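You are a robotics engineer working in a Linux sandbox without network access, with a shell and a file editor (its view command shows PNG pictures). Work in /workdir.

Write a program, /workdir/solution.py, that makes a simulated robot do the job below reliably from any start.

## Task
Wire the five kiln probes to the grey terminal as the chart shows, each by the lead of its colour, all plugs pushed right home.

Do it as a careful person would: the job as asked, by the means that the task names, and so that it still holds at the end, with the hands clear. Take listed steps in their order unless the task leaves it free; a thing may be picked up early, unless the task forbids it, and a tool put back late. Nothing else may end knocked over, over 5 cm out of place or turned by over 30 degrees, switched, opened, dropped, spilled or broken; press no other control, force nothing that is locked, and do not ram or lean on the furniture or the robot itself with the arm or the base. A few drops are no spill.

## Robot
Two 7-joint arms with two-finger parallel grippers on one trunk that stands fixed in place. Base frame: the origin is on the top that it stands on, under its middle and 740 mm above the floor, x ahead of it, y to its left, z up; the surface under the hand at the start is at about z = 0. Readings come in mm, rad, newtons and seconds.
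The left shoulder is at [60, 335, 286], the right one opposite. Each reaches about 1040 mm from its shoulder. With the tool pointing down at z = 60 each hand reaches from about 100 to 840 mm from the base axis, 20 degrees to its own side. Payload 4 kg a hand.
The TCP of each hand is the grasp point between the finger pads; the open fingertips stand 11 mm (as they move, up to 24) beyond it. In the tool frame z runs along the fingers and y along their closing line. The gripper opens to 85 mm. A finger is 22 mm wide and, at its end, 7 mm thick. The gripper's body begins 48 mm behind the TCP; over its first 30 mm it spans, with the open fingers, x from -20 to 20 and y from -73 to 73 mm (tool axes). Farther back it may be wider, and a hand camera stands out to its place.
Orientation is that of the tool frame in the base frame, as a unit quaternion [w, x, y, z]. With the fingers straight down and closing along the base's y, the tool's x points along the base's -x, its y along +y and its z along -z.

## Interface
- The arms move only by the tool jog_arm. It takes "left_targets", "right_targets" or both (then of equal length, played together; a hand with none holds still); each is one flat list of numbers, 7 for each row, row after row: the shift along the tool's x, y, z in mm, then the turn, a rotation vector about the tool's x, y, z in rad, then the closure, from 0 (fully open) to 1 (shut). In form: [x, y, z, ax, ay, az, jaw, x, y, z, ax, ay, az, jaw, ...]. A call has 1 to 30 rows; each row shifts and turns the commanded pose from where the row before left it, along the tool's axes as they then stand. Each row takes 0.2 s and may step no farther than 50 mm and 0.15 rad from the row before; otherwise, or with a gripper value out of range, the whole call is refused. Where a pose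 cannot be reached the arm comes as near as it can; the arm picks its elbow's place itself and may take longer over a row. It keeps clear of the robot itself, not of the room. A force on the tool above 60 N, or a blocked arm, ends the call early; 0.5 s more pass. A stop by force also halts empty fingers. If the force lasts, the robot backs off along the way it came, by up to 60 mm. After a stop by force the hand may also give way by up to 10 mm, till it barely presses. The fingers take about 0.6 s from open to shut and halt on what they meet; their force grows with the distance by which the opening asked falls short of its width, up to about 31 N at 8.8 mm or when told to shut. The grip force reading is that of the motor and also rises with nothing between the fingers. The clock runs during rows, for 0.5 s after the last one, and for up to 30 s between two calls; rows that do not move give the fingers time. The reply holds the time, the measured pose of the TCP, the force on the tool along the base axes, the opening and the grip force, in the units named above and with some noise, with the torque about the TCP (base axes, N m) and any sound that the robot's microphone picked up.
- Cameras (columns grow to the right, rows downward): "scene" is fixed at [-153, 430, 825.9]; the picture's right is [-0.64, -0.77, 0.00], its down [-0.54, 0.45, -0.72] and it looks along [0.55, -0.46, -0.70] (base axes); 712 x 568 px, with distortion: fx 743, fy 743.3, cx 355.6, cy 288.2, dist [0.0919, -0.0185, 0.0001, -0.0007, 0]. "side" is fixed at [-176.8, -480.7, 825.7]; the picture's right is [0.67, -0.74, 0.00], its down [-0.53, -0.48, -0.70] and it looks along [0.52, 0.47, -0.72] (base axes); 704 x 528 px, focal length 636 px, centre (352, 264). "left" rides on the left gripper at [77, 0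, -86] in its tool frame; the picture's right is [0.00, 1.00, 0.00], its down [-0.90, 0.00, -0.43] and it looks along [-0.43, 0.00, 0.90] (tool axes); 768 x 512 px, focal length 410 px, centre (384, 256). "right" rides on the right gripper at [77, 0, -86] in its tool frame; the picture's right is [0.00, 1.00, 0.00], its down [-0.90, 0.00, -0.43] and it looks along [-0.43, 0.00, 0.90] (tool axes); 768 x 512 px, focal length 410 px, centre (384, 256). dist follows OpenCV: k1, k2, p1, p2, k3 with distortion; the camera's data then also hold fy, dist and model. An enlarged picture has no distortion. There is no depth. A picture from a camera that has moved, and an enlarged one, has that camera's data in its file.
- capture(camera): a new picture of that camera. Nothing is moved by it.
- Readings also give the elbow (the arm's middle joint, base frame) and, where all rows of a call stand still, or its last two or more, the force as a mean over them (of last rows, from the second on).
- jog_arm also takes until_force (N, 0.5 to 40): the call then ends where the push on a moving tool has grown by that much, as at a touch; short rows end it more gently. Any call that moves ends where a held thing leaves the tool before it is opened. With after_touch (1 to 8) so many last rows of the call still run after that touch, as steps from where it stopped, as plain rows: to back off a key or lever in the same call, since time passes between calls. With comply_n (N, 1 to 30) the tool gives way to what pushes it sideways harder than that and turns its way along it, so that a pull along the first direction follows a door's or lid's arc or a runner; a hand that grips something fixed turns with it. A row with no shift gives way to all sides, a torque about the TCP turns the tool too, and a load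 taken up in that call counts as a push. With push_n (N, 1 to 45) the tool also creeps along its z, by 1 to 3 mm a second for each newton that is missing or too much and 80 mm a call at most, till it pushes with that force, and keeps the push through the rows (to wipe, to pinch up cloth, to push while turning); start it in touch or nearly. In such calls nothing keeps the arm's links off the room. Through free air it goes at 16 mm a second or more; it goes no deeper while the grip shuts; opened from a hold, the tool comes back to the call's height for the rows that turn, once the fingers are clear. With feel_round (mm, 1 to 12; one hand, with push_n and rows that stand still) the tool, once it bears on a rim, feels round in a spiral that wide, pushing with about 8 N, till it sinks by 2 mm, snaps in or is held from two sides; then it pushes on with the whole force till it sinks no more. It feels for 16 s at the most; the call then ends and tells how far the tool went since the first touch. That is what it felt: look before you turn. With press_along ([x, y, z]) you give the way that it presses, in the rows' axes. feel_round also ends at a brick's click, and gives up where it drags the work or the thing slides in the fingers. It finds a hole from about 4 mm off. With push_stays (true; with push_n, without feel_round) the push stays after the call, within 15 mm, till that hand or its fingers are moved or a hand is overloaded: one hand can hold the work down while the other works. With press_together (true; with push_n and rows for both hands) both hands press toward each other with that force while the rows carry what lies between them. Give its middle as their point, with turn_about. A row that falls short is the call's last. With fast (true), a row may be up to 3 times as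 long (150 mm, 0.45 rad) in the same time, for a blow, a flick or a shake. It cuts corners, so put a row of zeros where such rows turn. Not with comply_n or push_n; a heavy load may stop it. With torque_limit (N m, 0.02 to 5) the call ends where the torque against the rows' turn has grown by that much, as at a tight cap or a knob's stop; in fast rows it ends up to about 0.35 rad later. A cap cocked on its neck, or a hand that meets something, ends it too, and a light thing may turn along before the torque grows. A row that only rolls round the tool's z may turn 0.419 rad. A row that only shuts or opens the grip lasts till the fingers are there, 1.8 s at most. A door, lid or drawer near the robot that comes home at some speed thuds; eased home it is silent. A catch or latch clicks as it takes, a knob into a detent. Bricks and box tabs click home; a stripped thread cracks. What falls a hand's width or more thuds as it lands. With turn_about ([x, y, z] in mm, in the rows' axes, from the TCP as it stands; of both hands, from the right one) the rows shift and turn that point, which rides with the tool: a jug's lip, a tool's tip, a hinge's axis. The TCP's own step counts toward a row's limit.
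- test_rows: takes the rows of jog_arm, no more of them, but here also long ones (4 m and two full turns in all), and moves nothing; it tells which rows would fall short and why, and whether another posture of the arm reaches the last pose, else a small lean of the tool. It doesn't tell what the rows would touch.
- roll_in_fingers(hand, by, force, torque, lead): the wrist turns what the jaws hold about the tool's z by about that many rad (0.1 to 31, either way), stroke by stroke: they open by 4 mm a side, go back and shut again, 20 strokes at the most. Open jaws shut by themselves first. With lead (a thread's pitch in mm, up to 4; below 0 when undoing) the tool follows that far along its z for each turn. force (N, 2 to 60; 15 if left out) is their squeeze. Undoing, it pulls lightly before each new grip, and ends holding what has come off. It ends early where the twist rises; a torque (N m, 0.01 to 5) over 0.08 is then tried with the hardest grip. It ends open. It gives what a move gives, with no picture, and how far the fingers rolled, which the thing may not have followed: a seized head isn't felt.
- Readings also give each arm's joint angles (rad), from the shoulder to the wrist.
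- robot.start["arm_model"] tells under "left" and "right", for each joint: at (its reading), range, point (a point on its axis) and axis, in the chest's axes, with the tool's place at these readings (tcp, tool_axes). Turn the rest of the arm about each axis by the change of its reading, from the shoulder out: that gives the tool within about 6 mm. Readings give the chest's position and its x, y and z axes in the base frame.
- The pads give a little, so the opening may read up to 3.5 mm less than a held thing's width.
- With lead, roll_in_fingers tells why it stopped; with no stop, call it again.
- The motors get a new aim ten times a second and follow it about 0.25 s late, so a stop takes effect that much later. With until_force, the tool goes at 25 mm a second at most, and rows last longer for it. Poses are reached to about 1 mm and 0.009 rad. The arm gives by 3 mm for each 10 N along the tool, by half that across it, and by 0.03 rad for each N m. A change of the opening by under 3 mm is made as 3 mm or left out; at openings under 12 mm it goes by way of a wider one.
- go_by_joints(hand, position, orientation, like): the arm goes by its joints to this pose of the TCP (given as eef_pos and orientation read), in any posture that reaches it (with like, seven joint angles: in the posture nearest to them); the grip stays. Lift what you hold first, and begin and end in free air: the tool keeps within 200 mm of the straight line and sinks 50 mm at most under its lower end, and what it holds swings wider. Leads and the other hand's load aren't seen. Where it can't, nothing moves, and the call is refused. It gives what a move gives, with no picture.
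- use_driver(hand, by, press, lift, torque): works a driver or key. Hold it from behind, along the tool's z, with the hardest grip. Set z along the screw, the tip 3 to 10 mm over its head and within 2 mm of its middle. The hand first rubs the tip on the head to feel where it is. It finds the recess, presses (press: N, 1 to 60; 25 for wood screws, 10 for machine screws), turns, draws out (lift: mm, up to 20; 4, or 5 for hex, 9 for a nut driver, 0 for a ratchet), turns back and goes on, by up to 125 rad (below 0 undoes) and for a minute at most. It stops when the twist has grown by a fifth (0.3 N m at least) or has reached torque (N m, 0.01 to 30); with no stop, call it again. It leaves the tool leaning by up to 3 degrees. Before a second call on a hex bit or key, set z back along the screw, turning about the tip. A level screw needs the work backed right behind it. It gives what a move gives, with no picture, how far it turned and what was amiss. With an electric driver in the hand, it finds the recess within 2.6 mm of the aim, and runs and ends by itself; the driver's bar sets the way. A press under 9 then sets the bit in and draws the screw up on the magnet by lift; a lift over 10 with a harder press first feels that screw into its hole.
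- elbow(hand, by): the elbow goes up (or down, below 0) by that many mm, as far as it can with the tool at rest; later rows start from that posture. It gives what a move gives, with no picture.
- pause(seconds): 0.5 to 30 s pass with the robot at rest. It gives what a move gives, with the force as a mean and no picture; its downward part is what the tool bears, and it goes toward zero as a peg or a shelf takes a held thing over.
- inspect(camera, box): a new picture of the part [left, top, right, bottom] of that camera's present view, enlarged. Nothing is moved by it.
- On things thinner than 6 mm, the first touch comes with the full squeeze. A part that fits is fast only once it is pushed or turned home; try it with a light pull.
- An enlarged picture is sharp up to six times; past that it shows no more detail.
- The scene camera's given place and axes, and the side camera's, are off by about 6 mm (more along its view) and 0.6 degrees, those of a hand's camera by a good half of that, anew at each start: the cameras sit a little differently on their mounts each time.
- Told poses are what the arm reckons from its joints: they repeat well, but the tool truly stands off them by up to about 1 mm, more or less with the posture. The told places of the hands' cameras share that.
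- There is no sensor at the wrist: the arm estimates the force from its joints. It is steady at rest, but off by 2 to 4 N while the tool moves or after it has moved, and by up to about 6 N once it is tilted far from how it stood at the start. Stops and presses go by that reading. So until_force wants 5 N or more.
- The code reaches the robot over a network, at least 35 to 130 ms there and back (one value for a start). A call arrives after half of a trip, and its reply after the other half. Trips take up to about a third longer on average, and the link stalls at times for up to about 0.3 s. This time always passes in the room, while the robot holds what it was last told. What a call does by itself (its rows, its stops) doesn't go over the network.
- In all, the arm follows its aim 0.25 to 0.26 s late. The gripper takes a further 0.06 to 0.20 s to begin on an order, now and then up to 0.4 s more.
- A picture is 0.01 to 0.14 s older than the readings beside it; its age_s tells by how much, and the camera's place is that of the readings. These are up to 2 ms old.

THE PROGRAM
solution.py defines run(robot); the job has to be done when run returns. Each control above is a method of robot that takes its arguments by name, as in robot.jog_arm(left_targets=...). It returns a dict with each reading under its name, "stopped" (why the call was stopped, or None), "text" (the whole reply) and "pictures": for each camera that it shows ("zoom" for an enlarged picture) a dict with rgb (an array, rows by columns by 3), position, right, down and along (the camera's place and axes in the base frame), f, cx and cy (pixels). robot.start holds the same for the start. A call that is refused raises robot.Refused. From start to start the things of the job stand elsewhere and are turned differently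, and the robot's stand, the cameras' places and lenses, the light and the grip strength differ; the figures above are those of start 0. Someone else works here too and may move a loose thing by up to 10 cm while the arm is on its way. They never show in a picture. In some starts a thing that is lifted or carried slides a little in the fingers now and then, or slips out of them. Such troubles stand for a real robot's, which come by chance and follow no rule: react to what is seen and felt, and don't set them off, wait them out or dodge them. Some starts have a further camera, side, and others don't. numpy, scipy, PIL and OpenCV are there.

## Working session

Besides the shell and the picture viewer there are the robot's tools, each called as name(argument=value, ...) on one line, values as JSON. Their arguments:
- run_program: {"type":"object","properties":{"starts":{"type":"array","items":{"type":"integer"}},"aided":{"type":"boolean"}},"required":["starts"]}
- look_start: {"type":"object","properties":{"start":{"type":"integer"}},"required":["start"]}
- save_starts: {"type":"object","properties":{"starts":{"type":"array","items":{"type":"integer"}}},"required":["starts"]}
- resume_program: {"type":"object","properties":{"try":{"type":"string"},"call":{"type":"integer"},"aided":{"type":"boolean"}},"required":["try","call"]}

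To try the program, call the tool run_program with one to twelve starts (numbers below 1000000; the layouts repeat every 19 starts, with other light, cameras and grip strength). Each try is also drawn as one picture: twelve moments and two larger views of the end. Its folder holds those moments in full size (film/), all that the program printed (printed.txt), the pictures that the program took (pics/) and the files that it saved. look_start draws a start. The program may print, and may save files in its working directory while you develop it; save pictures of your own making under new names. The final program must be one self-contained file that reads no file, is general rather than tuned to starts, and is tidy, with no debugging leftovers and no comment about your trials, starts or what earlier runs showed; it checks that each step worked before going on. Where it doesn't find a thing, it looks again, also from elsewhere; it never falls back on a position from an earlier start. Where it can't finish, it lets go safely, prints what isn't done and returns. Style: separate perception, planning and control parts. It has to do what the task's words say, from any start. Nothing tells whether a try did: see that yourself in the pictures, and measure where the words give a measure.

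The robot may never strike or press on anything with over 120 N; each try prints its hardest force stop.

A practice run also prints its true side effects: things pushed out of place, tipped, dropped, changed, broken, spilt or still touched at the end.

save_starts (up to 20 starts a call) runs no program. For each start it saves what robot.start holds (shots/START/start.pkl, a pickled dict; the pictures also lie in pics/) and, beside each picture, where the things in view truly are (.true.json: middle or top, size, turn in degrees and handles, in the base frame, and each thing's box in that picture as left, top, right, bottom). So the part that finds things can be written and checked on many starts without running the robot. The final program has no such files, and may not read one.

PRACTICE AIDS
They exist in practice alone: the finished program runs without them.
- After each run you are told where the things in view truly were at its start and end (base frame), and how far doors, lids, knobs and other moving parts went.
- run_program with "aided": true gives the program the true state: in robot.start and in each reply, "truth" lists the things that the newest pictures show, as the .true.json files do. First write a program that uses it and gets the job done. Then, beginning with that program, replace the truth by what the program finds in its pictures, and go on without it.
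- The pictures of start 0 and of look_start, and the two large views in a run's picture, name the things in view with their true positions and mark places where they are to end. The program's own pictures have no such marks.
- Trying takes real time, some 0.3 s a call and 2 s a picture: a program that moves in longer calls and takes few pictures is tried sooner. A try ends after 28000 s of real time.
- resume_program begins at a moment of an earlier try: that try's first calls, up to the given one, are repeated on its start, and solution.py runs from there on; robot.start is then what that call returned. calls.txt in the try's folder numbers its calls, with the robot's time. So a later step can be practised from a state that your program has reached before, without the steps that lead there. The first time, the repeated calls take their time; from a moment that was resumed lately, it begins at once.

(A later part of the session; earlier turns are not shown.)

```bash
cd /workdir && cat src/g_plan.py
```

```text
# ---------------------------------------------------------------------------
# Planning
# ---------------------------------------------------------------------------

@dataclass(frozen=True)
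class Grip:
    """A way to take a plug that lies on the table."""
    name: str
    along: float        # where on the plug the pads go
    depth: float        # how far beyond the TCP the plug's axis then is
    gap: float          # the opening on the way down
    widths: tuple       # between which openings the plug is truly held
    turns: tuple        # the tool's yaw against the plug's, in degrees
    skews: tuple        # by how many degrees that yaw may be off
    pitches: tuple      # the tool's lean, in degrees
    asides: tuple       # how far the pads may stand off the plug's axis
    slide: float        # how far to draw the plug along itself, out from under cables
    free: tuple         # the stretch of the plug that no cable may lie on
    cost: float


BY_BARREL = Grip("barrel", -20, 19.5, 24, (12.5, 16.5), (0, 180), (0, 10, -10), (0,), (0,), -35, (-34, -5), 0.0)
BY_ENDS = Grip("ends", -15, 23.0, 42, (26, 32.5), (90, -90), (0,), (0, -20, -40), (0, -5, 5), 0, (-46, 16), 0.2)
BY_NECK = Grip("neck", -44, 19.5, 18, (0.5, 9), (0, 180), (0, 15, -15), (0,), (0,), -70, (-58, -31), 0.6)
BY_PIN = Grip("pin", 16, 19.5, 18, (2, 8), (0, 180), (0, 15, -15), (0,), (0,), 70, (2, 30), 0.7)
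BY_CABLE = Grip("cable", -15, 15.0, 18, (0.5, 7), (0,), (0,), (0,), (0,), 0, (-29, -1), 3.5)
PLUG_GRIPS = (BY_BARREL, BY_ENDS, BY_NECK, BY_PIN)
USUAL_HOLD = Hold(-BY_BARREL.along, BY_BARREL.depth)

TRAVEL_HEIGHT = 130.0
STANDOFF = 15.0
NEAR_FACE = 125.0
SPRING_BACK = 0.6  # how far its cable may turn a plug that is let go


@dataclass
class Step:
    """One plug taken by one hand: into a socket, or with none, to a better place on the table."""
    hand: str
    plug: Plug
    grip: Grip
    turn: float
    pitch: float
    aside: float
    socket: Socket = None
    risk: float = 0.0
    cost: float = 0.0

    @property
    def key(self):
        return self.plug.colour, self.grip.name, self.hand

    def pose(self, slide=0.0):
        yaw = wrist_yaw(SIDES[self.hand], self.plug.yaw + self.turn)
        spot = at_height(self.plug.at(self.grip.along + slide, self.aside), BARREL_RADIUS)
        return np.array([*(spot - self.grip.depth * tool_axes(yaw, self.pitch)[:, 2]), yaw, self.pitch])


def lifted(pose, height=TRAVEL_HEIGHT):
    return np.array([pose[0], pose[1], max(pose[2], height), *pose[3:]])


def backed_off(pose, length):
    """The pose with the tool drawn back along its fingers."""
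    return np.array([*(pose[:3] - length * tool_axes(*pose[3:])[:, 2]), *pose[3:]])


def socket_pose(mouth, hold, gap):
    """The pose in which a held plug points at a socket, its pin's tip that far from it."""
    pitch = -np.sign(hold.rise) * max(abs(hold.rise) - np.radians(2), 0.0)
    tip = held_points(np.array([hold.ahead, hold.below, hold.rise]), np.array([[PIN_LENGTH, 0.0, 0.0]]))[0]
    return np.array([*(at_height(mouth, SOCKET_HEIGHT) - gap * FORWARD - tool_axes(0.0, pitch) @ tip), 0.0, pitch])


def wrist_offset(side, pose):
    return pose[:3] - WRIST_LENGTH * tool_axes(*pose[3:])[:, 2] - np.multiply(SHOULDER, (1, side, 1))


def in_reach(side, pose, margin=0.0):
    stretch = np.linalg.norm(wrist_offset(side, pose))
    twist = abs(side * pose[3] - WRIST_MIDDLE)
    return WRIST_REACH[0] + margin < stretch < WRIST_REACH[1] - margin and twist < WRIST_SWING


def route(side, start, goal):
    """Poses from start to goal, raised where the wrist would come too near to the shoulder."""
    poses = np.linspace(start, goal, 9)[1:]
    rises = np.zeros(len(poses))
    for k, pose in enumerate(poses[:-1]):
        offset = wrist_offset(side, pose)
        needed = np.sqrt(max((WRIST_REACH[0] + 5) ** 2 - offset[:2] @ offset[:2], 0.0))
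        rises[k] = max(needed - max(offset[2], 0.0), 0.0)
    poses[:, 2] += rises
    return list(poses) if rises.any() else [np.array(goal, float)]


@lru_cache(maxsize=None)
def gripper_points(gap):
    """Points all through the fingers, the gripper's body and its camera, in the tool's frame."""
    tip, pad = tip_length(gap), gap / 2
    depths = (-100, -80, -65, -20, -15, tip - 6, tip)
    widths = (38, 22, 20, 19, 12, 11, 11)
    spans = (67, 67, 67, pad + 29, pad + 13, pad + 12.5, pad + PAD_THICKNESS)
    points = [at_height(rectangle(50, 105, -25, 25, 8), -60)]
    for z in np.arange(tip, depths[0], -6.0):
        width, span = np.interp(z, depths, widths), np.interp(z, depths, spans)
        points.append(at_height(rectangle(-width, width, -span, span, 8), z))
    return np.vstack(points)


def hits_row(row, pose, gap):
    """Whether the hand, come down to this pose, would meet a case or a plug in one."""
    x, y, z = (gripper_points(gap) @ tool_axes(*pose[3:]).T + pose[:3]).T
    hit = (x > row.face - 3) & (y > row.ends[0]) & (y < row.ends[1]) & (z < CASE_HEIGHT + 4)
    for socket in row.filled():
        hit |= (x > row.face - 55) & (np.abs(y - socket.xy[1]) < 12) & (z < SOCKET_HEIGHT + 12)
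    return hit.any()


def grip_risk(step, plugs, row):
    """A cost for what lies on the plug or where the fingers go; infinite if the grip can't be made."""
    plug, grip, pose = step.plug, step.grip, step.pose()
    if not in_reach(SIDES[step.hand], pose) or hits_row(row, pose, grip.gap):
        return np.inf
    pad = rectangle(-PAD_HALF_WIDTH, PAD_HALF_WIDTH, grip.widths[1] / 2 + 2, grip.gap / 2 + PAD_THICKNESS, 2.0)
    zone = place(np.vstack([pad, -pad]), plug.at(grip.along, step.aside), pose[3])
    risk = 4.0 * ramp(plug.cover(*grip.free), 0.3, 0.6)
    for other in plugs:
        if 14 < distance(other.middle, plug.middle) < 150:
            spine, radii = other.spine()
            room = (distance(zone[:, None], spine) - radii).min(axis=0)
            tall = radii > PIN_RADIUS if grip is BY_ENDS else radii > 0
            risk += 3.0 * ramp(room[tall].min(), 3, 0)
    if grip is not BY_ENDS:
        hanging = any(distance(socket.xy, plug.middle) < 150 for socket in row.filled())
        risk += (5.0 if hanging else 1.5) * plug.table.read(plug.table.clutter, zone).mean()
    return risk


def slack(colour, spots, row):
    """How much cable a lead has to spare if its loose plug lies at these spots."""
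    spans = [distance(spots, socket.xy - (BARREL_LENGTH + SLEEVE_LENGTH, 0)) for socket in row.filled(colour)]
    return CABLE_LENGTH - sum(spans)


def can_slide(step, row):
    pose, plug = step.pose(step.grip.slide), step.plug
    return (in_reach(SIDES[step.hand], pose) and not hits_row(row, pose, step.grip.widths[1])
            and (step.grip.slide <= 0 or slack(plug.colour, plug.at(step.grip.slide), row) > 0))


def stands_before(plug, socket):
    """Whether a cable hanging from that socket would be in the way of taking this plug."""
    return socket.xy[0] - plug.middle[0] < NEAR_FACE and abs(socket.xy[1] - plug.middle[1]) < 80


def socket_cost(step, socket, plugs, row):
    """A cost for taking the plug to that socket: curls in its cable, dragging, and plugs hemmed in."""
    side, plug = SIDES[step.hand], step.plug
    if not in_reach(side, socket_pose(socket.xy, USUAL_HOLD, -PIN_LENGTH)):
        return np.inf
    partner = next(other for other in row.sockets if other.colour == plug.colour and other is not socket)
    outer = np.sign(socket.xy[1] - partner.xy[1])
    cost = 0.8 * (side != outer) + 4.0 * max(abs(step.pose()[3]) / np.pi - 0.75, 0.0)
    for other in plugs:
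        if other is plug:
            continue
        cost += 3.5 * any(stands_before(other, empty) for empty in row.empty(plug.colour))
        if other.colour == plug.colour:
            span = distance(other.middle, socket.xy)
            cost += 4.0 * (np.sign(plug.xy[1] - other.xy[1]) != outer)
            cost += 0.003 * max(span - CABLE_LENGTH, 0.0) + 0.008 * max(0.75 * CABLE_LENGTH - span, 0.0)
    return cost


def ways_to_take(plug, grips, plugs, row, setbacks):
    """Every way in which a hand could take the plug with one of these grips; askew only where it must."""
    for hand, grip in product(SIDES, grips):
        for turn, pitch, aside in product(np.radians(grip.turns), np.radians(grip.pitches), grip.asides):
            for skew in np.radians(grip.skews):
                step = Step(hand, plug, grip, turn + skew, pitch, aside)
                step.risk = grip_risk(step, plugs, row)
                step.cost = step.risk + 1.5 * setbacks[step.key] + 2.0 * abs(skew)
                if step.cost < np.inf:
                    yield step
                    break


def moving_cost(step, row):
    """A cost for taking the plug that way only to lay it elsewhere."""
    _, y, _, yaw, pitch = step.pose()
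    cost = 1.6 + step.grip.cost + 0.5 * abs(pitch) + 0.02 * abs(step.aside) + 0.15 * abs(yaw)
    cost += 0.001 * max(-SIDES[step.hand] * y, 0.0)
    return cost + 2.0 * (step.grip in (BY_NECK, BY_PIN) and not can_slide(step, row))


def delay(colour, row):
    """A cost for turning to a lead while another one is half done: two curled leads may get tangled."""
    return 8.0 * (bool(row.half_done()) and colour not in row.half_done())


def in_the_way(plug, plugs, row):
    """Whether the plug hinders finishing a lead that is half done."""
    due = row.half_done()
    return (any(stands_before(plug, socket) for socket in row.empty() if socket.colour in due)
            or any(distance(plug.middle, other.middle) < 45 for other in plugs if other.colour in due))


def plug_steps(plugs, row, setbacks):
    """All that could be done with the plugs. Those near the cases and those of a lead half done go first."""
    steps = []
    for plug in plugs:
        room = row.face - plug.middle[0]
        urgency = 0.003 * room - 2.0 * (room < NEAR_FACE) - 1.8 * bool(row.filled(plug.colour))
        ways = list(ways_to_take(plug, PLUG_GRIPS, plugs, row, setbacks))
        ready = False
        for step, socket in product(ways, row.empty(plug.colour)):
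            if step.grip is BY_BARREL and abs(step.turn) < np.pi / 2:
                cost = step.cost + socket_cost(step, socket, plugs, row)
                ready |= step.cost < 1.2 and cost < np.inf and abs(step.pose()[3]) < np.pi
                steps.append(replace(step, socket=socket, cost=cost + urgency + delay(plug.colour, row)))
        needless = 5.0 * (ready and room > NEAR_FACE) + 1.0 * ready + 0.7 * setbacks[plug.colour]
        needless += delay(plug.colour, row) * (not in_the_way(plug, plugs, row))
        steps += [replace(step, cost=step.cost + moving_cost(step, row) + urgency + needless) for step in ways]
    return [step for step in steps if step.cost < np.inf]


def cable_steps(tables, plugs, row, setbacks):
    """Ways to take an unfinished lead by its cable, best near a loose end, so as to draw that into the open."""
    steps = []
    for colour in {socket.colour for socket in row.empty()}:
        ends = [plug.middle for plug in plugs if plug.colour == colour]
        fixed = [socket.xy for socket in row.filled(colour)]
        for piece in (piece for table in tables for piece in table.stretches(colour)):
            if all(distance(piece.middle, xy) > 120 for xy in fixed):
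                if len(ends + fixed) == 2:
                    remote = min(distance(piece.middle, xy) for xy in ends)
                else:
                    remote = CABLE_LENGTH - max((distance(piece.middle, xy) for xy in ends + fixed), default=0.0)
                steps += [replace(step, cost=step.cost + moving_cost(step, row) + 0.01 * remote + delay(colour, row))
                          for step in ways_to_take(piece, [BY_CABLE], plugs, row, setbacks)]
    return steps


def into_the_open(side, pose, end, row):
    """Where a hand in this pose should go to draw what lies at end toward the open part of the table."""
    way = np.array([max(row.face - 220, 190), np.clip(end[1], -130, 130)]) - end
    length = np.linalg.norm(way) + 1e-6
    goals = (pose + (*way * part * np.clip(length, 90, 180) / length, 0, 0, 0) + (0, -side * inward, 0, 0, 0)
             for part, inward in product((1.0, 0.7, 0.4), (0, 80, 160)))
    return next((goal for goal in goals if 120 < goal[0] < max(row.face - 60, pose[0]) and in_reach(side, goal)), pose)


def own_socket(plug, others, row):
    """The socket that a plug is best taken to: of two, the one on its side of the lead's other plug."""
    sockets = sorted(row.empty(plug.colour), key=lambda socket: socket.xy[1])
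    middle = np.mean([thing.xy[1] for thing in [other for other in others if other.colour == plug.colour] or sockets])
    return sockets[-1] if plug.xy[1] > middle else sockets[0]


def place_merit(plug, start, tables, others, row, poses):
    """How well each pose suits for laying down a plug whose shoulder is now at start."""
    spots = poses[:, :2]
    zone = place(rectangle(-55, 35, -24, 24, 3.0), spots, poses[:, 2])
    cost = 6 * np.max([table.read(table.clutter, zone) for table in tables], axis=0).mean(axis=1)
    cost += 0.03 * np.maximum(zone[..., 0].max(axis=1) - 24 - (row.face - NEAR_FACE - 10), 0)
    cost += 0.004 * distance(spots, start) + 0.5 * np.abs(poses[:, 2] - plug.yaw)
    cost += 0.005 * np.abs((spots - start) @ heading(plug.yaw)) + 0.01 * np.maximum(np.abs(spots[:, 1]) - 430, 0)
    spare = slack(plug.colour, spots, row)
    cost += 2.0 * (distance(spots, plug.xy) < 40) + 0.05 * np.maximum(45 - spare, 0) + ramp(spare, 150, 400)
    for other in others:
        cost += 0.05 * np.maximum(70 - distance(spots, other.xy), 0)
    return -cost


def easily_taken(plug, hand):
    pose = Step(hand, plug, BY_BARREL, 0.0, 0.0, 0.0).pose()
    return SIDES[hand] * wrap(plug.yaw) > SPRING_BACK and in_reach(SIDES[hand], pose, margin=35)


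def free_places(step, tables, plugs, row):
    """Ways to lay the step's plug down for a hand that reaches its socket, the best first and no two alike."""
    plug = step.plug
    others = [other for other in plugs if other.colour != plug.colour or distance(other.middle, plug.middle) > 30]
    home = socket_pose(own_socket(plug, others, row).xy, USUAL_HOLD, -PIN_LENGTH)
    takers = [hand for hand, side in SIDES.items() if in_reach(side, home, margin=15)]
    start = plug.at(step.grip.slide * can_slide(step, row))
    poses = grid(np.arange(132, row.face - 80, 15.0), row.middle + np.arange(-510, 511, 15.0),
                 plug.yaw + np.radians(np.arange(-100, 101, 25)))
    poses = poses[(distance(poses[:, :2], start) < 420) & (slack(plug.colour, poses[:, :2], row) > 10)]
    offered = []
    for pose in ranked(partial(place_merit, plug, start, tables, others, row), poses):
        if any(distance(pose[:2], other[:2]) < 50 and abs(pose[2] - other[2]) < 0.5 for other in offered):
            continue
        put = replace(step, plug=replace(plug, xy=pose[:2], yaw=pose[2]), pitch=0.0)
        if (any(easily_taken(put.plug, hand) for hand in takers) and in_reach(SIDES[step.hand], put.pose(), margin=5)
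                and abs(put.pose()[3] - step.pose()[3]) < np.pi):
            offered.append(pose)
            yield put
```

```bash
cd /workdir && cat src/a_head.py src/h_hand.py
```

```text
"""Wire the kiln probes to the terminal as the wiring chart shows.

The hand cameras find the sockets, read the chart and map the leads. Each plug
is taken by its barrel from above, lined up with its socket in the hand camera
and pushed until it snaps home. A plug that can't be taken where it lies is
first moved to a free place. Lengths are in mm, angles in rad, forces in N.
"""
from collections import Counter
from contextlib import suppress
from dataclasses import dataclass, replace
from functools import cached_property, lru_cache, partial
from itertools import islice, product

import cv2
import numpy as np
from scipy import ndimage, optimize
from scipy.spatial.transform import Rotation

# The leads. Distances along a plug count from its shoulder, where the pin begins.
COLOURS = ("red", "yellow", "green", "blue", "black")
BARREL_LENGTH, BARREL_RADIUS = 30.0, 7.5
PIN_LENGTH, PIN_RADIUS = 30.0, 3.0
SLEEVE_LENGTH = 10.0
CABLE_LENGTH = 455.0

# The terminal, the probes and the table.
SOCKET_HEIGHT, SOCKET_PITCH = 50.0, 50.0
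CASE_HEIGHT = 86.0
TABLE_HALF_WIDTH = 610.0

# The robot.
SIDES = {"left": 1.0, "right": -1.0}
PAD_HALF_WIDTH, PAD_THICKNESS = 11.0, 7.0
FULL_OPENING = 85.0
TIP_OPEN, TIP_SHUT, OPEN_PAD_END = 11.0, 24.0, 8.0
SHOULDER, WRIST_LENGTH, WRIST_REACH = (60.0, 335.0, 286.0), 310.0, (260.0, 715.0)
EASY_JOINTS = (-0.2, 0.5, -0.8, 1.2, 0.1, 1.9, 2.5)
WRIST_MIDDLE, WRIST_SWING = np.radians(135), np.radians(155)
MOST_ROWS = 30
FORWARD, UP = np.array([1.0, 0.0, 0.0]), np.array([0.0, 0.0, 1.0])


# ---------------------------------------------------------------------------
# Geometry
# ---------------------------------------------------------------------------

def heading(yaw):
    return np.array([np.cos(yaw), np.sin(yaw)])


def across(yaw):
    return np.array([-np.sin(yaw), np.cos(yaw)])


def bearing(vector):
    return float(np.arctan2(vector[1], vector[0]))


def wrap(angle):
    return (angle + np.pi) % (2 * np.pi) - np.pi


def distance(a, b):
    return np.linalg.norm(np.subtract(a, b), axis=-1)


def ramp(value, none, full):
    """0 up to one bound, 1 from the other on, and rising evenly between them."""
    return np.clip((value - none) / (full - none), 0, 1)


def at_height(xy, z):
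    xy = np.asarray(xy, float)[..., :2]
    return np.concatenate([xy, np.full(xy.shape[:-1] + (1,), float(z))], axis=-1)


def rectangle(x0, x1, y0, y1, step=1.0):
    """Points that fill a rectangle."""
    xs = np.linspace(x0, x1, int(round((x1 - x0) / step)) + 1)
    ys = np.linspace(y0, y1, int(round((y1 - y0) / step)) + 1)
    return np.stack(np.meshgrid(xs, ys), axis=-1).reshape(-1, 2)


def mesh(low, high, cell):
    """The points of a plane grid, as an array over its first and second coordinate."""
    return np.stack(np.meshgrid(*(np.arange(a, b, cell) for a, b in zip(low, high)), indexing="ij"), axis=-1)


def place(points, origin, yaw):
    """Plane points turned by yaw and shifted; origin and yaw may be arrays of poses."""
    c, s = np.cos(np.asarray(yaw))[..., None], np.sin(np.asarray(yaw))[..., None]
    x, y = points[:, 0], points[:, 1]
    return np.stack([c * x - s * y, s * x + c * y], axis=-1) + np.asarray(origin)[..., None, :]


def tool_axes(yaw, pitch=0.0):
    """Fingers down with the camera behind them, leaning forward by pitch."""
    return Rotation.from_euler("ZY", [yaw, -pitch]).as_matrix() @ np.diag([-1.0, 1.0, -1.0])


def tip_length(opening):
    """How far the fingertips stand beyond the TCP."""
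    return TIP_SHUT - (TIP_SHUT - TIP_OPEN) * (opening / FULL_OPENING) ** 3


def wrist_yaw(side, yaw):
    """The yaw as an angle within the turn that this side's wrist can make."""
    return side * (WRIST_MIDDLE + wrap(side * yaw - WRIST_MIDDLE))


def axes_of(quaternion):
    return Rotation.from_quat(np.roll(quaternion, -1)).as_matrix()


# ---------------------------------------------------------------------------
# Control: hands
# ---------------------------------------------------------------------------

SLIPPED = "it slipped out of the fingers"


class Setback(Exception):
    """A step didn't work."""


class Hand:
    """An arm with its gripper and camera. A pose is (x, y, z, yaw, pitch) of the TCP."""

    def __init__(self, robot, name):
        self.robot, self.name, self.side = robot, name, SIDES[name]
        self.resting = np.array([420.0, self.side * 220.0, 330.0, 0.0, -0.17])
        self.parking = np.array([500.0, self.side * 460.0, 380.0, self.side * 1.0, 0.0])
        self.gap = FULL_OPENING
        self.read(robot.start)
        self.mount = Mount(robot.start["pictures"][name], self.tcp, self.axes)

    def read(self, reply):
        self.tcp = np.array(reply[f"{self.name}_eef_pos"], float)
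        self.axes = axes_of(reply[f"{self.name}_orientation"])
        self.opening = reply[f"{self.name}_opening"]
        self.joints = reply[f"{self.name}_joint angles"]
        self.stopped = reply["stopped"]
        self.snapped = "heard: snap" in reply["text"]

    @property
    def pose(self):
        yaw = wrist_yaw(self.side, bearing(self.axes[:, 1]) - np.pi / 2)
        return np.array([*self.tcp, yaw, np.arctan2(self.axes[:2, 2] @ heading(yaw), -self.axes[2, 2])])

    def is_at(self, pose):
        miss = self.pose - pose
        return np.linalg.norm(miss[:3]) < 8 and np.linalg.norm(miss[3:]) < 0.06

    def holds(self, grip):
        return self.gap == 0 and grip.widths[0] < self.opening < grip.widths[1]

    def row(self, shift=(0.0, 0.0, 0.0), turn=(0.0, 0.0, 0.0)):
        return [*map(float, shift), *map(float, turn), 1.0 - self.gap / FULL_OPENING]

    def rows_through(self, poses, stride=45.0, swing=0.135):
        """Rows that take the tool from where it is through the poses."""
        rows, last, axes = [], self.pose, self.axes
        lean = Rotation.from_matrix(axes.T @ tool_axes(*last[3:])).as_rotvec()
        if np.linalg.norm(lean) > 0.012:
            count = int(np.linalg.norm(lean) / swing) + 1
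            rows, axes = [self.row(turn=lean / count)] * count, tool_axes(*last[3:])
        for goal in np.array(poses, float):
            change = goal - last
            count = int(max(np.linalg.norm(change[:3]) / stride, np.linalg.norm(change[3:]) / swing)) + 1
            for pose in np.linspace(last, goal, count + 1)[1:]:
                turned = tool_axes(*pose[3:])
                rows.append(self.row(change[:3] @ axes / count, Rotation.from_matrix(axes.T @ turned).as_rotvec()))
                axes = turned
            last = goal
        return rows

    def can_follow(self, poses, other):
        """Whether the arm can go through the poses once the other one has made way, by the robot's own test."""
        away = other.rows_through([other.parking], stride=1000.0, swing=1.5)
        own = [self.row()] * len(away) + self.rows_through(poses, stride=1000.0, swing=1.5)
        try:
            return "fall short" not in self.robot.test_rows(**next(calls({self: own, other: away})))["text"]
        except self.robot.Refused:
            return False

    def move(self, *poses, stride=45.0, **options):
        """Goes through the poses. A stray cable that slips from the fingers only interrupts it."""
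        goal = poses[-1]
        for _ in range(3):
            play({self: self.rows_through(poses, stride)}, **options)
            if "left the tool" not in (self.stopped or "") or self.opening < 0.5:
                break
            poses = [pose for pose in poses if distance(pose[:3], goal[:3]) <= distance(self.tcp, goal[:3])]
        if self.stopped:
            raise Setback(SLIPPED if "left the tool" in self.stopped else "the hand was held back")
        if not self.is_at(goal):
            raise Setback("the arm didn't get there")

    def shift(self, vector):
        count = int(np.linalg.norm(vector) / 20) + 1
        play({self: [self.row(np.dot(vector, self.axes) / count)] * count})

    def press(self, vector, force):
        """Goes gently along the vector and tells whether it met that force on the way."""
        count = min(int(np.linalg.norm(vector) / 4) + 1, MOST_ROWS)
        play({self: [self.row(np.dot(vector, self.axes) / count)] * count}, until_force=force)
        return bool(self.stopped)

    def grip(self, gap):
        self.gap = gap
        play({self: [self.row()]})

    def rest(self):
        """Goes through free air to its resting pose, in a posture that leaves all joints room to turn."""
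        orientation = np.roll(Rotation.from_matrix(tool_axes(*self.resting[3:])).as_quat(), 1)
        with suppress(self.robot.Refused):
            self.read(self.robot.go_by_joints(hand=self.name, position=self.resting[:3].tolist(),
                                              orientation=orientation.tolist(), like=list(EASY_JOINTS)))

    def is_wound_up(self):
        return distance(self.joints[:3], EASY_JOINTS[:3]) > 1.2

    def view(self, picture):
        return View(picture, self.mount, self.opening)

    def look(self):
        return self.view(self.robot.capture(camera=self.name)["pictures"][self.name])

    def zoom(self, box):
        return self.view(self.robot.inspect(camera=self.name, box=box)["pictures"]["zoom"])

    def zoom_on(self, points):
        return self.zoom(self.mount.box_round((np.asarray(points) - self.tcp) @ self.axes))


def calls(rows):
    """The arguments of the calls that hold the rows of one hand, or of both together."""
    length = max(map(len, rows.values()))
    rows = {hand: own + [hand.row()] * (length - len(own)) for hand, own in rows.items()}
    for first in range(0, length, MOST_ROWS):
        yield {f"{hand.name}_targets": sum(own[first:first + MOST_ROWS], []) for hand, own in rows.items()}


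def play(rows, **options):
    for targets in calls(rows):
        reply = next(iter(rows)).robot.jog_arm(**targets, **options)
        for hand in rows:
            hand.read(reply)
        if reply["stopped"] or "out of reach" in reply["text"]:
            break


def travel(goals):
    """Takes empty hands up and over to their goals, together if that works, else one by one."""
    def rows(hand):
        top = lifted(hand.pose)
        rising = [top] if hand.tcp[2] < TRAVEL_HEIGHT - 5 else []
        return hand.rows_through(rising + route(hand.side, top, np.array(goals[hand], float)))

    play({hand: rows(hand) for hand in goals})
    for hand, goal in goals.items():
        if not hand.is_at(goal):
            play({hand: rows(hand)})
```

```bash
cd /workdir && cat src/e_table.py src/f_held.py
```

```text
# ---------------------------------------------------------------------------
# Perception: leads on the table
# ---------------------------------------------------------------------------

@dataclass(eq=False)
class Plug:
    """A loose plug: the place of its shoulder and the way its pin points."""
    colour: str
    xy: np.ndarray
    yaw: float
    score: float = 0.0
    table: "TableMap" = None

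    def at(self, along, aside=0.0):
        return self.xy + along * heading(self.yaw) + aside * across(self.yaw)

    @property
    def middle(self):
        return self.at(-BARREL_LENGTH / 2)

    def spine(self):
        """Points along the plug and the raised start of its cable, and its radius at each."""
        along = np.arange(-BARREL_LENGTH - 25, PIN_LENGTH, 3.0)
        on_barrel = (along > 3 - BARREL_LENGTH) & (along < -3)
        return self.at(along[:, None]), np.where(on_barrel, BARREL_RADIUS, PIN_RADIUS)

    def cover(self, first, last):
        """How surely another cable lies across a stretch of the plug, from 0 to 1."""
        along = np.arange(first, last)
        lines = self.at(along[:, None], np.array([-11.0, -2.0, 0.0, 2.0, 11.0])[:, None, None])
        worst = 0.0
        for colour in set(COLOURS) - {self.colour}:
            share = self.table.read(self.table.shares[colour], lines)
            crossing = share[1:-1].mean(axis=0)
            if colour == "black":  # A plug has dark parts and a shadow too, but not on both its sides.
                crossing = np.minimum(crossing, ndimage.maximum_filter1d(share[[0, -1]], 21).min(axis=0))
            worst = max(worst, ndimage.uniform_filter1d(crossing, 3).max())
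        return float(worst)


class TableMap:
    """A part of the table from above, with the share of each lead's colour in each cell."""

    def __init__(self, view, low, high, cell, hides=None, level=BARREL_RADIUS):
        self.low, self.middle, self.cell = np.array(low, float), np.add(low, high) / 2, cell
        points = at_height(mesh(low, high, cell), level)
        seen = view.shows(points) & ~(hides(view, points) if hides else np.False_)
        rgb = view.sample(points)
        self.seen = seen.astype(np.float32)
        tint = rgb / self.bare_table(rgb, seen)
        self.shade = np.where(seen, tint.mean(axis=-1), 0.4).astype(np.float32)
        shares = colour_shares(tint)
        shares[..., -1] = np.maximum(shares[..., -1], self.black_lines(tint, shares[..., :-1].max(axis=-1)))
        shares *= self.seen[..., None]
        self.shares = dict(zip(COLOURS, np.moveaxis(shares, -1, 0).copy()))
        self.clutter = shares.max(axis=-1)

    def bare_table(self, rgb, seen):
        """The colour that the table would have in each cell with nothing on it."""
        stride = int(round(5 / self.cell))
        coarse, known = rgb[::stride, ::stride], seen[::stride, ::stride]
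        if known.sum() < 100:
            return np.full(3, 255, np.float32)
        usual = np.median(coarse[known], axis=0)
        coarse = np.where(known[..., None], coarse, usual).astype(np.uint8)
        local = cv2.blur(cv2.medianBlur(coarse, 15).astype(np.float32), (5, 5))
        return np.maximum(cv2.resize(local, rgb.shape[1::-1]), 0.4 * usual)

    def black_lines(self, tint, coloured):
        """The share of thin black cable, which blurs to a colourless line that is darker than both its sides."""
        def disc(width):
            return cv2.getStructuringElement(cv2.MORPH_ELLIPSE, (int(width / self.cell) | 1,) * 2)

        smooth = cv2.GaussianBlur(tint, (0, 0), 0.6 / self.cell)
        sides = cv2.morphologyEx(smooth, cv2.MORPH_CLOSE, disc(9))
        dip = 1 - smooth / np.maximum(sides, 0.5)
        least, most = dip.min(axis=-1), dip.max(axis=-1)
        share = ramp(least, 0.2, 0.4) * ramp(least / (most + 1e-6), 0.7, 0.8) * ramp(sides.mean(axis=-1), 0.45, 0.55)
        return share * ramp(cv2.dilate(coloured, disc(4)), 0.5, 0.0)

    def read(self, layer, points):
        return lookup(layer, ((points - self.low) / self.cell)[..., ::-1])

    @property
    def plugs(self):
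        return [replace(plug, table=self) for plug in self.sightings]

    @cached_property
    def sightings(self):
        """The plugs on the map, but for faint black ones that are only the pin or the shadow of another."""
        found = [plug for colour in COLOURS for plug in self.plugs_of(colour)]
        return [plug for plug in found if plug.colour != "black" or plug.score > 0.7
                or all(distance(plug.middle, other.spine()[0]).min() > 16 for other in found
                       if other.score > plug.score)]

    def plugs_of(self, colour):
        share = self.shares[colour]
        bulk = cv2.GaussianBlur(share, (0, 0), 4.5 / self.cell)
        peaks = np.argwhere((bulk > 0.55) & (bulk == cv2.dilate(bulk, np.ones((int(12 / self.cell),) * 2))))
        peaks = sorted(peaks, key=lambda peak: -bulk[tuple(peak)])[:8]
        return distinct([self.fit_plug(colour, self.low + self.cell * peak) for peak in peaks])

    def fit_plug(self, colour, near):
        """The plug whose barrel best covers the patch of colour at that place."""
        half = BARREL_LENGTH / 2
        barrel = rectangle(1 - half, half - 1, -6.5, 6.5, 2.0)
        outline = rectangle(-half - 5, half + 5, 5.0, 11.0, 2.0)
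        flank = outline[(np.abs(outline) > (half + 1, 8.5)).any(axis=1)]

        def cover(part, pose, layer=self.shares[colour]):
            return self.read(layer, place(part, pose[..., :2], pose[..., 2])).mean(axis=-1)

        def fit(pose):
            return cover(barrel, pose) - (cover(flank, pose) + cover(-flank, pose)) / 2

        trials = grid(*[np.arange(-9, 9.1, 3)] * 2, np.radians(np.arange(0, 180, 12))) + (*near, 0)
        pose, _ = climb(fit, ranked(fit, trials)[0], [1.5, 1.5, 0.1])
        ahead, behind = (self.cable_towards(colour, pose[:2], pose[2] + turn) for turn in (0, np.pi))
        yaw = wrap(pose[2] + (np.pi if ahead > behind else 0))
        score = cover(barrel, pose) - max(cover(flank, pose), cover(-flank, pose))
        score *= min(1.0, 0.4 + 2 * abs(ahead - behind)) * cover(np.vstack([flank, -flank]), pose, self.seen) ** 2
        return Plug(colour, pose[:2] + half * heading(yaw), yaw, float(score))

    def stretches(self, colour):
        """Straight pieces of that colour's cable, each given as a plug lying there, both ways round."""
        share = self.shares[colour]
        cells = np.argwhere(cv2.GaussianBlur(share, (0, 0), 1.5 / self.cell) > 0.45) * self.cell + self.low
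        line = rectangle(-18, 18, -1, 1, 2.0)
        asides, yaws = grid(np.arange(-4, 4.1, 1.0), np.radians(np.arange(0, 180, 5))).T
        found = []
        for near in cells[np.unique(cells // 25, axis=0, return_index=True)[1]]:
            middles = near + asides[:, None] * across(yaws).T
            on, left, right = (self.read(share, place(line + (0, shift), middles, yaws)).mean(axis=-1)
                               for shift in (0, 7, -7))
            scores = on - np.maximum(left, right)
            best = np.argmax(scores)
            if scores[best] > 0.6:
                found += [Plug(colour, middles[best] + BARREL_LENGTH / 2 * heading(yaw), yaw, scores[best], self)
                          for yaw in (yaws[best], yaws[best] - np.pi)]
        return found

    def cable_towards(self, colour, middle, yaw):
        """How well a cable of that colour leaves a barrel in that direction."""
        lengths = np.arange(20.0, 76.0, 2.5)
        slants, bends = grid(np.linspace(-0.2, 0.2, 9), np.linspace(-0.008, 0.008, 9)).T[..., None]
        aside = slants * lengths + bends * np.maximum(lengths - 25, 0) ** 2
        lines = middle + lengths[:, None] * heading(yaw) + aside[..., None] * across(yaw)
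        on, left, right = (self.read(self.shares[colour], lines + shift * across(yaw)) for shift in (0, 8, -8))
        fit = on - np.maximum(left, right)
        if colour != "black":
            return fit.mean(axis=-1).max()
        # A pin may pass for black, but it is never as dark as the cable.
        shade = self.read(self.shade, lines[:, lengths < 42]).mean(axis=-1).min()
        return fit[:, lengths > 34].mean(axis=-1).max() - 3 * min(shade, 0.45)


def barrel_ends(view, sockets, face):
    """For each socket with a barrel of its colour before it, how far before the face that barrel ends."""
    barrel, behind = rectangle(1, 17, -6, 6), rectangle(-6, -1, 5, 7)
    trials = grid(np.arange(-60, -20, 0.5), np.arange(-10, 10.1, 1.0))
    ends = {}
    for socket in sockets:
        mouth = np.array([face, socket.xy[1]])
        table = TableMap(view, mouth - (130, 100), mouth + (-1, 100), 0.5, level=SOCKET_HEIGHT)
        inside, left, right = (table.read(table.shares[socket.colour], trials[:, None] + part + mouth).mean(axis=-1)
                               for part in (barrel, behind, behind * (1, -1)))
        score = inside - (left + right) / 2
        if score.max() > 0.4:
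            ends[socket] = -trials[np.argmax(score), 0]
    return ends


def distinct(plugs):
    """The plugs, the surest first, with each one named once."""
    kept = []
    for plug in sorted(plugs, key=lambda plug: -plug.score):
        if plug.score > 0.35 and all(distance(plug.middle, other.middle) > 14 for other in kept):
            kept.append(plug)
    return kept


def loose_plugs(tables, close_looks, row):
    """Of each colour as many plugs as sockets are empty. A close look overrules the maps near its middle."""
    seen = [plug for table in tables for plug in table.plugs]
    for table in close_looks:
        seen = [plug for plug in seen if distance(plug.middle, table.middle) > 30]
        seen += [plug for plug in table.plugs if distance(plug.middle, table.middle) <= 30]
    plugs = []
    for colour in COLOURS:
        plugs += distinct(plug for plug in seen if plug.colour == colour)[:len(row.empty(colour))]
    return plugs


# ---------------------------------------------------------------------------
# Perception: the plug in the hand
# ---------------------------------------------------------------------------

@dataclass
class Hold:
    """How a plug sits in the pads: its shoulder ahead of the TCP, its axis below it, and its pin's rise."""
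    ahead: float
    below: float
    rise: float = 0.0
    support: float = 0.0


def held_points(holds, points):
    """The tool-frame places of points given along, beside and above a held plug's shoulder."""
    ahead, below, rise = np.moveaxis(holds, -1, 0)
    shoulder = np.stack([ahead * np.cos(rise), ahead * np.sin(rise) - below], axis=-1)
    forward, upward = np.moveaxis(place(points[:, ::2], shoulder, rise), -1, 0)
    return np.stack([-forward, np.broadcast_to(points[:, 1], forward.shape), -upward], axis=-1)


def plug_outline():
    """Pieces of the edges that a held plug shows to the camera behind it."""
    def arc(along, radius, first, last, count=9):
        turns = np.radians(np.linspace(first, last, count))
        return np.stack([along + 0 * turns, radius * np.sin(turns), radius * np.cos(turns)], axis=-1)

    tip = PIN_LENGTH - PIN_RADIUS
    turns = np.radians(np.linspace(-80, 80, 11))
    nose = np.stack([0.7 * np.cos(turns), np.sin(turns), 0.7 * np.cos(turns)], axis=-1) * PIN_RADIUS + (tip, 0, 0)
    rear, neck = -BARREL_LENGTH, -BARREL_LENGTH - SLEEVE_LENGTH
    lines = [nose, arc(0, BARREL_RADIUS, -60, 60, 13), arc(rear, BARREL_RADIUS, -135, 135, 19)]
    for side in SIDES.values():
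        lines.append(np.linspace((9, side * PIN_RADIUS, 0), (tip, side * PIN_RADIUS, 0), 5))
        lines.append(np.linspace((rear - 4, side * 3.6, 0), (neck, side * 3.0, 0), 4))
    return line_pieces(*lines)


def find_hold(view, expected, mouth):
    """Fits the plug's outline to an enlarged picture of the pads and the socket's mouth before them."""
    starts, ends = plug_outline()
    usual = np.array([expected.ahead, expected.below, expected.rise])

    def rating(edges, holds):
        strain = (((holds - usual) / (8, 2.2, 0.3)) ** 2).sum(axis=-1)
        return edges.support(held_points(holds, starts), held_points(holds, ends)) - 0.05 * np.sqrt(strain + 0.1)

    rough, sharp = Edges(view, 3.0), Edges(view, 1.5)
    for edges in (rough, sharp):  # The mouth's rim looks much like the pin's nose.
        edges.ignore(at_height(mouth, SOCKET_HEIGHT), 2 * PIN_RADIUS)
    trials = usual + grid(np.arange(-14, 12.1, 0.5), np.arange(-5, 5.1, 1.0), np.radians(np.arange(-15, 30.1, 1.5)))
    seeds = ranked(partial(rating, rough), trials)[:40:8]
    best, support = max((climb(partial(rating, sharp), seed, [0.4, 0.4, 0.01]) for seed in seeds),
                        key=lambda result: result[1])
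    return Hold(*best, support)
```

```bash
cd /workdir && cat src/c_sockets.py; cat lg.sh st.sh; cat devhooks.py; W=220 ./lg.sh 016_start32 1215 1256
```

```text
# ---------------------------------------------------------------------------
# Perception: sockets and their labels
# ---------------------------------------------------------------------------

@dataclass(eq=False)
class Socket:
    """A socket in a face that looks at the robot. The chart gives it a colour."""
    xy: np.ndarray
    label: np.ndarray
    on_terminal: bool
    colour: str = ""
    filled: bool = False


def socket_contrast(view, places):
    """How much darker a socket-sized spot on an upright face is than all round it."""
    blur = max(0.5, 0.5 * view.focal / distance(view.origin, places.reshape(-1, 3).mean(axis=0)))
    shade = np.log(cv2.GaussianBlur(view.rgb.mean(axis=2), (0, 0), blur) + 12)
    turns = np.linspace(0, 2 * np.pi, 8, endpoint=False)
    circle = np.stack([0 * turns, np.cos(turns), np.sin(turns)], axis=-1)
    inside = np.mean([lookup(shade, view.project(places + 2.0 * step)) for step in circle], axis=0)
    outside = np.min([lookup(shade, view.project(places + 6.0 * step)) for step in circle], axis=0)
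    return np.where(view.frames(places, margin=12 * blur), outside - inside, 0.0)


def socket_level(low, high, cell):
    return at_height(mesh(low, high, cell), SOCKET_HEIGHT)


def find_terminal(view):
    """The middle one of five evenly spaced sockets in a row, or None."""
    places = socket_level((260, -450), (620, 450), 1.0)
    contrast = socket_contrast(view, places)
    nearby = ndimage.maximum_filter(contrast, size=(7, 5))
    weakest = np.min([np.roll(nearby, int(k * SOCKET_PITCH), axis=1) for k in range(-2, 3)], axis=0)
    score = np.minimum(contrast, weakest) + 0.1 * contrast
    best = np.unravel_index(np.argmax(score), score.shape)
    return places[best][:2] if score[best] > 0.45 else None


def socket_spots(view, low, high):
    """The centre and the contrast of each socket-like spot in a stretch of the faces."""
    places = socket_level(low, high, 0.5)
    contrast = socket_contrast(view, places)
    spots = []
    for peak in np.argwhere((contrast > 0.25) & (contrast == ndimage.maximum_filter(contrast, size=81))):
        best = contrast[tuple(peak)]
        core = (contrast > 0.7 * best) & (distance(places, places[tuple(peak)]) < 5)
        spots.append((places[core][:, :2].mean(axis=0), float(best)))
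    return spots


def find_sockets(view, terminal, low, high):
    """The labelled sockets in a stretch of the row that the terminal stands in."""
    sockets = []
    for xy, contrast in socket_spots(view, (terminal[0] - 12, low), (terminal[0] + 12, high)):
        on_terminal = abs(xy[1] - terminal[1]) < 2.5 * SOCKET_PITCH
        height, aside = np.moveaxis(mesh((-31.5, -22.5), (-8.0, 22.5), 0.25), -1, 0)
        patch = np.stack([xy[0] + 0 * aside, xy[1] - aside, SOCKET_HEIGHT - height], axis=-1)
        if contrast > 0.5 and view.shows(patch).all():
            label = lettering(view.sample(patch).mean(axis=-1), dark=on_terminal)
            if label is not None:
                sockets.append(Socket(xy, label, on_terminal))
    return sockets


def lettering(patch, dark):
    """The writing on a plain patch, cut to its outline and scaled to one size, or None."""
    ink = cv2.GaussianBlur(-patch if dark else patch, (0, 0), 1.0)
    middle = ink[:, ink.shape[1] // 5:-ink.shape[1] // 5]
    ground, full = np.percentile(middle, (30, 97))
    parts, _ = ndimage.label(ink > (ground + full) / 2)
    letters = [k + 1 for k, (rows, columns) in enumerate(ndimage.find_objects(parts))
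               if 0.35 < (rows.stop - rows.start) / len(ink) < 0.97
               and 0.2 < (rows.stop + rows.start) / 2 / len(ink) < 0.8
               and columns.stop - columns.start > 0.12 * len(ink)]
    if not letters or full - ground < 20:
        return None
    mask = np.isin(parts, letters)
    box = ndimage.find_objects(mask.astype(int))[0]
    shape = cv2.GaussianBlur(cv2.resize(mask[box].astype(np.float32), (48, 32), interpolation=cv2.INTER_AREA),
                             (0, 0), 1.2)
    shape -= shape.mean()
    return shape.ravel() / (np.linalg.norm(shape) + 1e-6)


class Row:
    """The terminal and the probes, which stand side by side."""

    def __init__(self, sockets):
        self.sockets = sockets
        self.face = float(np.median([socket.xy[0] for socket in sockets]))
        self.ends = (min(socket.xy[1] for socket in sockets) - 45, max(socket.xy[1] for socket in sockets) + 45)
        self.middle = sum(self.ends) / 2

    def filled(self, colour=None):
        return [socket for socket in self.sockets if socket.filled and colour in (None, socket.colour)]

    def empty(self, colour=None):
        return [socket for socket in self.sockets if not socket.filled and colour in (None, socket.colour)]

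    def half_done(self):
        """The colours of the leads that are in at one end only."""
        return [colour for colour in COLOURS if self.filled(colour) and self.empty(colour)]

    def hides(self, view, points):
        """Whether the cases or the plugs in them hide these points of the table."""
        level = view.through(points, SOCKET_HEIGHT)
        hidden = (view.through(points, 0.0)[..., 0] > self.face - 4) | (level[..., 0] > self.face - 4)
        for socket in self.filled():
            hidden |= (level[..., 0] > self.face - 50) & (np.abs(level[..., 1] - socket.xy[1]) < 16)
        return hidden


#!/bin/bash
# lg.sh run t0 t1 : the log between two sim times, shortened
awk -v a=$2 -v b=$3 '{t=substr($0,2,6)+0; if(t>=a&&t<=b)print}' runs/$1/log.txt | grep -v ' PIC ' | sed -E "s/^\[ *([0-9]+)\.[0-9] +[0-9]+\]/\1/; s/ +/ /g; s/\{'until_force': ([0-9]+)\}/U\1/; s/stopped in row ([0-9]+) \([a-z]+ hand\):/STOP\1/; s/\| seen.*//; $([ -z "$4" ] && echo 's/ q \[[^]]*\]//')" | cut -c1-${W:-150}
#!/bin/bash
grep -E "STEP|PRINT|CHECK" runs/$1/log.txt | sed 's/| seen.*//; s/needs another try//; s/turn.*aside [-0-9]*//; s/ risk.*p/ p/; s/^\[ *\([0-9]*\)\.[0-9] *[0-9]*\]/\1/' | cut -c1-110 | awk '{printf "%d %s\n", (/STEP/? n++ : n-1), $0}' | awk -v a=$2 -v b=$3 '$1>=a && $1<=b'


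# ======================= development hooks =======================
import time as _time, pickle as _pickle, builtins as _b
_log = open("log.txt", "w")
_T0 = _time.time()
_state = {"t": 0.0, "n": 0, "truth": None}
def log(*a):
    _log.write(f"[{_state['t']:6.1f} {_time.time()-_T0:5.0f}] " + " ".join(np.array2string(x, precision=2, suppress_small=True, max_line_width=200) if isinstance(x, np.ndarray) else str(x) for x in a) + "\n"); _log.flush()
class Spy:
    def __init__(s, robot):
        s._r = robot; s.start = robot.start; s.Refused = robot.Refused; s.calls = 0; s.hands = {}
    def __getattr__(s, name):
        f = getattr(s._r, name)
        def g(**kw):
            try: r = f(**kw)
            except s.Refused as e:
                log("REFUSED", name, e); raise
            s.calls += 1
            if r.get("time_s") is not None: _state["t"] = r["time_s"]
            if r.get("truth") is not None: _state["truth"] = r["truth"]
            if name in ("capture", "inspect"):
                _state["n"] += 1
                p = list(r["pictures"].values())[0]
                h = s.hands.get(kw["camera"])
                d = {k: v for k, v in p.items() if k != "rgb"}
                d["png"] = cv2.imencode(".png", p["rgb"][..., ::-1])[1].tobytes()
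                _pickle.dump({"pic": d, "hand": kw["camera"], "truth": r.get("truth"), "mount": h and vars(h.mount), "opening": h and h.opening}, open(f"p{_state['n']:03d}.pkl", "wb"))
                log(f"#{s.calls} PIC p{_state['n']:03d}", name, kw)
            elif name == "test_rows":
                if "fall short" in r["text"] or not _state.setdefault("tr", []):
                    _state.setdefault("tr", []).append(1)
                if "fall short" in r["text"] or _state["tr"] == [1] and not _state["tr"].append(1): log(f"#{s.calls} test_rows", r["text"][:200].replace("\n", " "))
            else:
                hs = [h for h in ("left", "right") if h + "_targets" in kw or kw.get("hand") == h]
                o = {k: v for k, v in kw.items() if not k.endswith("_targets") and name == "jog_arm"}
                extra = [l for l in r["text"].split("\n") if "heard" in l or "felt" in l or "short" in l]
                for h in hs:
                    ax = axes_of(r[h + "_orientation"]); yaw = bearing(ax[:, 1]) - np.pi / 2
                    log(f"#{s.calls}  ", name[:3], h[0], len(kw.get(h + "_targets", [])) // 7, o or "", r[h + "_eef_pos"], "yaw %.1f pitch %.1f" % (np.degrees(wrap(yaw)), np.degrees(np.arctan2(ax[:2, 2] @ heading(yaw), -ax[2, 2]))), "F", r[h + "_force"], "op", r[h + "_opening"], r[h + "_grasp_force"], "q", np.array(r[h + "_joint angles"]), (r["stopped"] or "")[:60].replace("the force on the tool changed", "force"), [e for e in extra if h in e or "hand" not in e] or "")
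            return r
        return g
_hand_init = Hand.__init__
def _init(self, robot, name):
    _hand_init(self, robot, name); robot.hands[name] = self
Hand.__init__ = _init
def _true_rel(hand, colour=None):
    T = [t for t in (_state["truth"] or []) if t["name"].endswith("plug") and (colour is None or t["name"].startswith(colour))]
    if not T: return ""
    t = min(T, key=lambda t: distance(hand.tcp, t["centre"]))
    return f"TRUE {t['name']} {t['centre']} rel {(hand.axes.T @ (t['centre'] - hand.tcp)).round(1)} tilt {t['tilt']}"
_make = Job.make
def _m(self, step, tables, plugs):
    log("STEP", step.hand, step.plug.colour, step.grip.name, "at", step.plug.xy.round(), "yaw %.0f turn %.0f pitch %.0f aside %.0f" % (*np.degrees([step.plug.yaw, step.turn, step.pitch]), step.aside), "->", step.socket and step.socket.xy.round(), "cost %.2f risk %.2f p%03d" % (step.cost, step.risk, _state["n"]), "| seen", " ".join(f"{p.colour}({p.xy[0]:.0f},{p.xy[1]:.0f},{np.degrees(p.yaw):.0f};{p.score:.1f})" for p in plugs))
    _make(self, step, tables, plugs)
Job.make = _m
_lc = Job.look_closely
def _l(self, hand, step):
    s = _lc(self, hand, step)
    if s: log("CLOSE", s.plug.xy, "yaw %.0f score %.2f" % (np.degrees(s.plug.yaw), s.plug.score), _true_rel(hand, s.plug.colour))
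    else: log("CLOSE none", f"p{_state['n']:03d}", " ".join(f"{p.colour}({p.xy[0]:.0f},{p.xy[1]:.0f},{np.degrees(p.yaw):.0f};{p.score:.1f})" for p in self.close_looks[-1].plugs))
    return s
Job.look_closely = _l
_fh = find_hold
def find_hold(view, expected, mouth):
    h = _fh(view, expected, mouth); log("HOLD %.1f %.1f %.1f sup %.2f prior %.1f %.1f p%03d" % (h.ahead, h.below, np.degrees(h.rise), h.support, expected.ahead, expected.below, _state["n"])); return h
_lu = line_up
def line_up(hand, socket, e):
    m, h = _lu(hand, socket, e); log("MOUTH", m, "was", socket.xy, _true_rel(hand, socket.colour)); return m, h
_ld = lay_down
def lay_down(hand, step, row):
    p = step.plug; log("PLACE", p.xy, "yaw %.0f" % np.degrees(p.yaw)); return _ld(hand, step, row)
_be = barrel_ends
def barrel_ends(view, sockets, face):
    e = _be(view, sockets, face); log("CHECK", f"p{_state['n']:03d}", [(s.colour, float(e.get(s, -1))) for s in sockets]); return e
_ri = Row.__init__
def _r(self, sockets):
    _ri(self, sockets); log("ROW", self.face, [(s.colour, *s.xy.round(1).tolist()) for s in sockets])
Row.__init__ = _r
def print(*a): log("PRINT", *a); _b.print(*a)
_run = run
def run(robot):
    try: _run(Spy(robot))
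    except Exception:
        import traceback; log(traceback.format_exc()); raise
1216 #507 jog l 9 [499.6, 460.8, 379.5] yaw 57.6 pitch 0.1 F [1.4, -3.0, -0.9] op 84.8 0.0 
1216 #507 jog r 9 [238.7, 49.2, 129.3] yaw 12.5 pitch -0.2 F [-2.3, -1.3, -0.3] op 84.8 0.0 
1216 CLOSE [255.46 56.02] yaw 23 score 1.00 TRUE green plug [249.0, 54.0, 9.0] rel [-11.4 3.1 120.3] tilt 79
1218 #509 jog r 4 [238.0, 48.4, 45.4] yaw 12.9 pitch 0.2 F [-2.3, 0.3, 0.4] op 23.9 0.0 
1220 #510 jog r 5 U6 [236.9, 48.5, 26.9] yaw 12.9 pitch 0.2 F [-0.6, 1.1, 1.0] op 23.9 0.0 
1221 #511 jog r 1 [237.1, 48.7, 27.2] yaw 12.9 pitch 0.3 F [-0.6, 1.2, 1.2] op 14.8 34.9 
1227 #512 jog r 6 U20 [204.4, 34.5, 130.6] yaw 13.3 pitch -0.0 F [-1.3, 0.3, -1.1] op 14.8 34.8 
1235 #513 jog r 7 U20 [344.0, 51.3, 69.6] yaw 0.1 pitch 0.1 F [-1.0, -0.5, 2.0] op 14.8 34.9 
1235 HOLD 21.9 18.8 -8.7 sup 0.54 prior 19.8 19.7 p124
1235 MOUTH [410.93 49.74] was [408.46 51.61] TRUE green plug [357.0, 52.0, 51.0] rel [-13. 0.7 18.6] tilt 79
1237 #515 jog r 1 [351.2, 49.2, 70.8] yaw -0.3 pitch 6.7 F [-1.7, -0.9, -1.0] op 14.8 34.7 
1238 #516 jog r 5 U15 [366.2, 49.7, 69.3] yaw -0.3 pitch 6.5 F [-3.5, 0.5, -2.4] op 14.8 35.3 
1240 #517 jog r 15 U25 [369.9, 49.8, 68.8] yaw 0.1 pitch 6.1 F [-1.3, 1.0, -2.2] op 14.8 34.6 STOP6 force 
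1242 #518 jog r 14 U18 [370.1, 49.8, 68.8] yaw -0.0 pitch 6.2 F [-2.8, -0.3, -3.3] op 14.8 34.0 STOP5 force 
1243 #519 jog r 1 [370.0, 49.8, 70.7] yaw -0.5 pitch 6.8 F [-0.6, -0.3, 0.0] op 23.9 0.0 
1244 #520 jog r 1 [369.0, 49.8, 70.4] yaw -0.5 pitch 6.7 F [-0.8, -0.8, 0.5] op 23.9 0.0 
1245 #521 jog r 1 [369.0, 49.8, 70.5] yaw -0.5 pitch 6.7 F [-0.8, -0.7, 0.4] op 0.0 25.9 
1248 #522 jog r 14 U30 [397.3, 49.5, 70.3] yaw 0.1 pitch 4.9 F [-2.6, 0.7, 0.0] op 0.0 26.6 STOP13 the force on the tool change 
1250 #523 jog r 7 U18 [397.5, 49.7, 70.6] yaw 0.2 pitch 4.5 F [-2.5, -0.9, -0.5] op 0.0 26.5 STOP5 force 
1250 PRINT The green plug needs another try: it slipped out of the fingers.
1251 #524 jog r 1 [397.2, 49.7, 70.6] yaw 0.2 pitch 5.0 F [-1.6, -0.6, 0.2] op 23.9 0.0 
```

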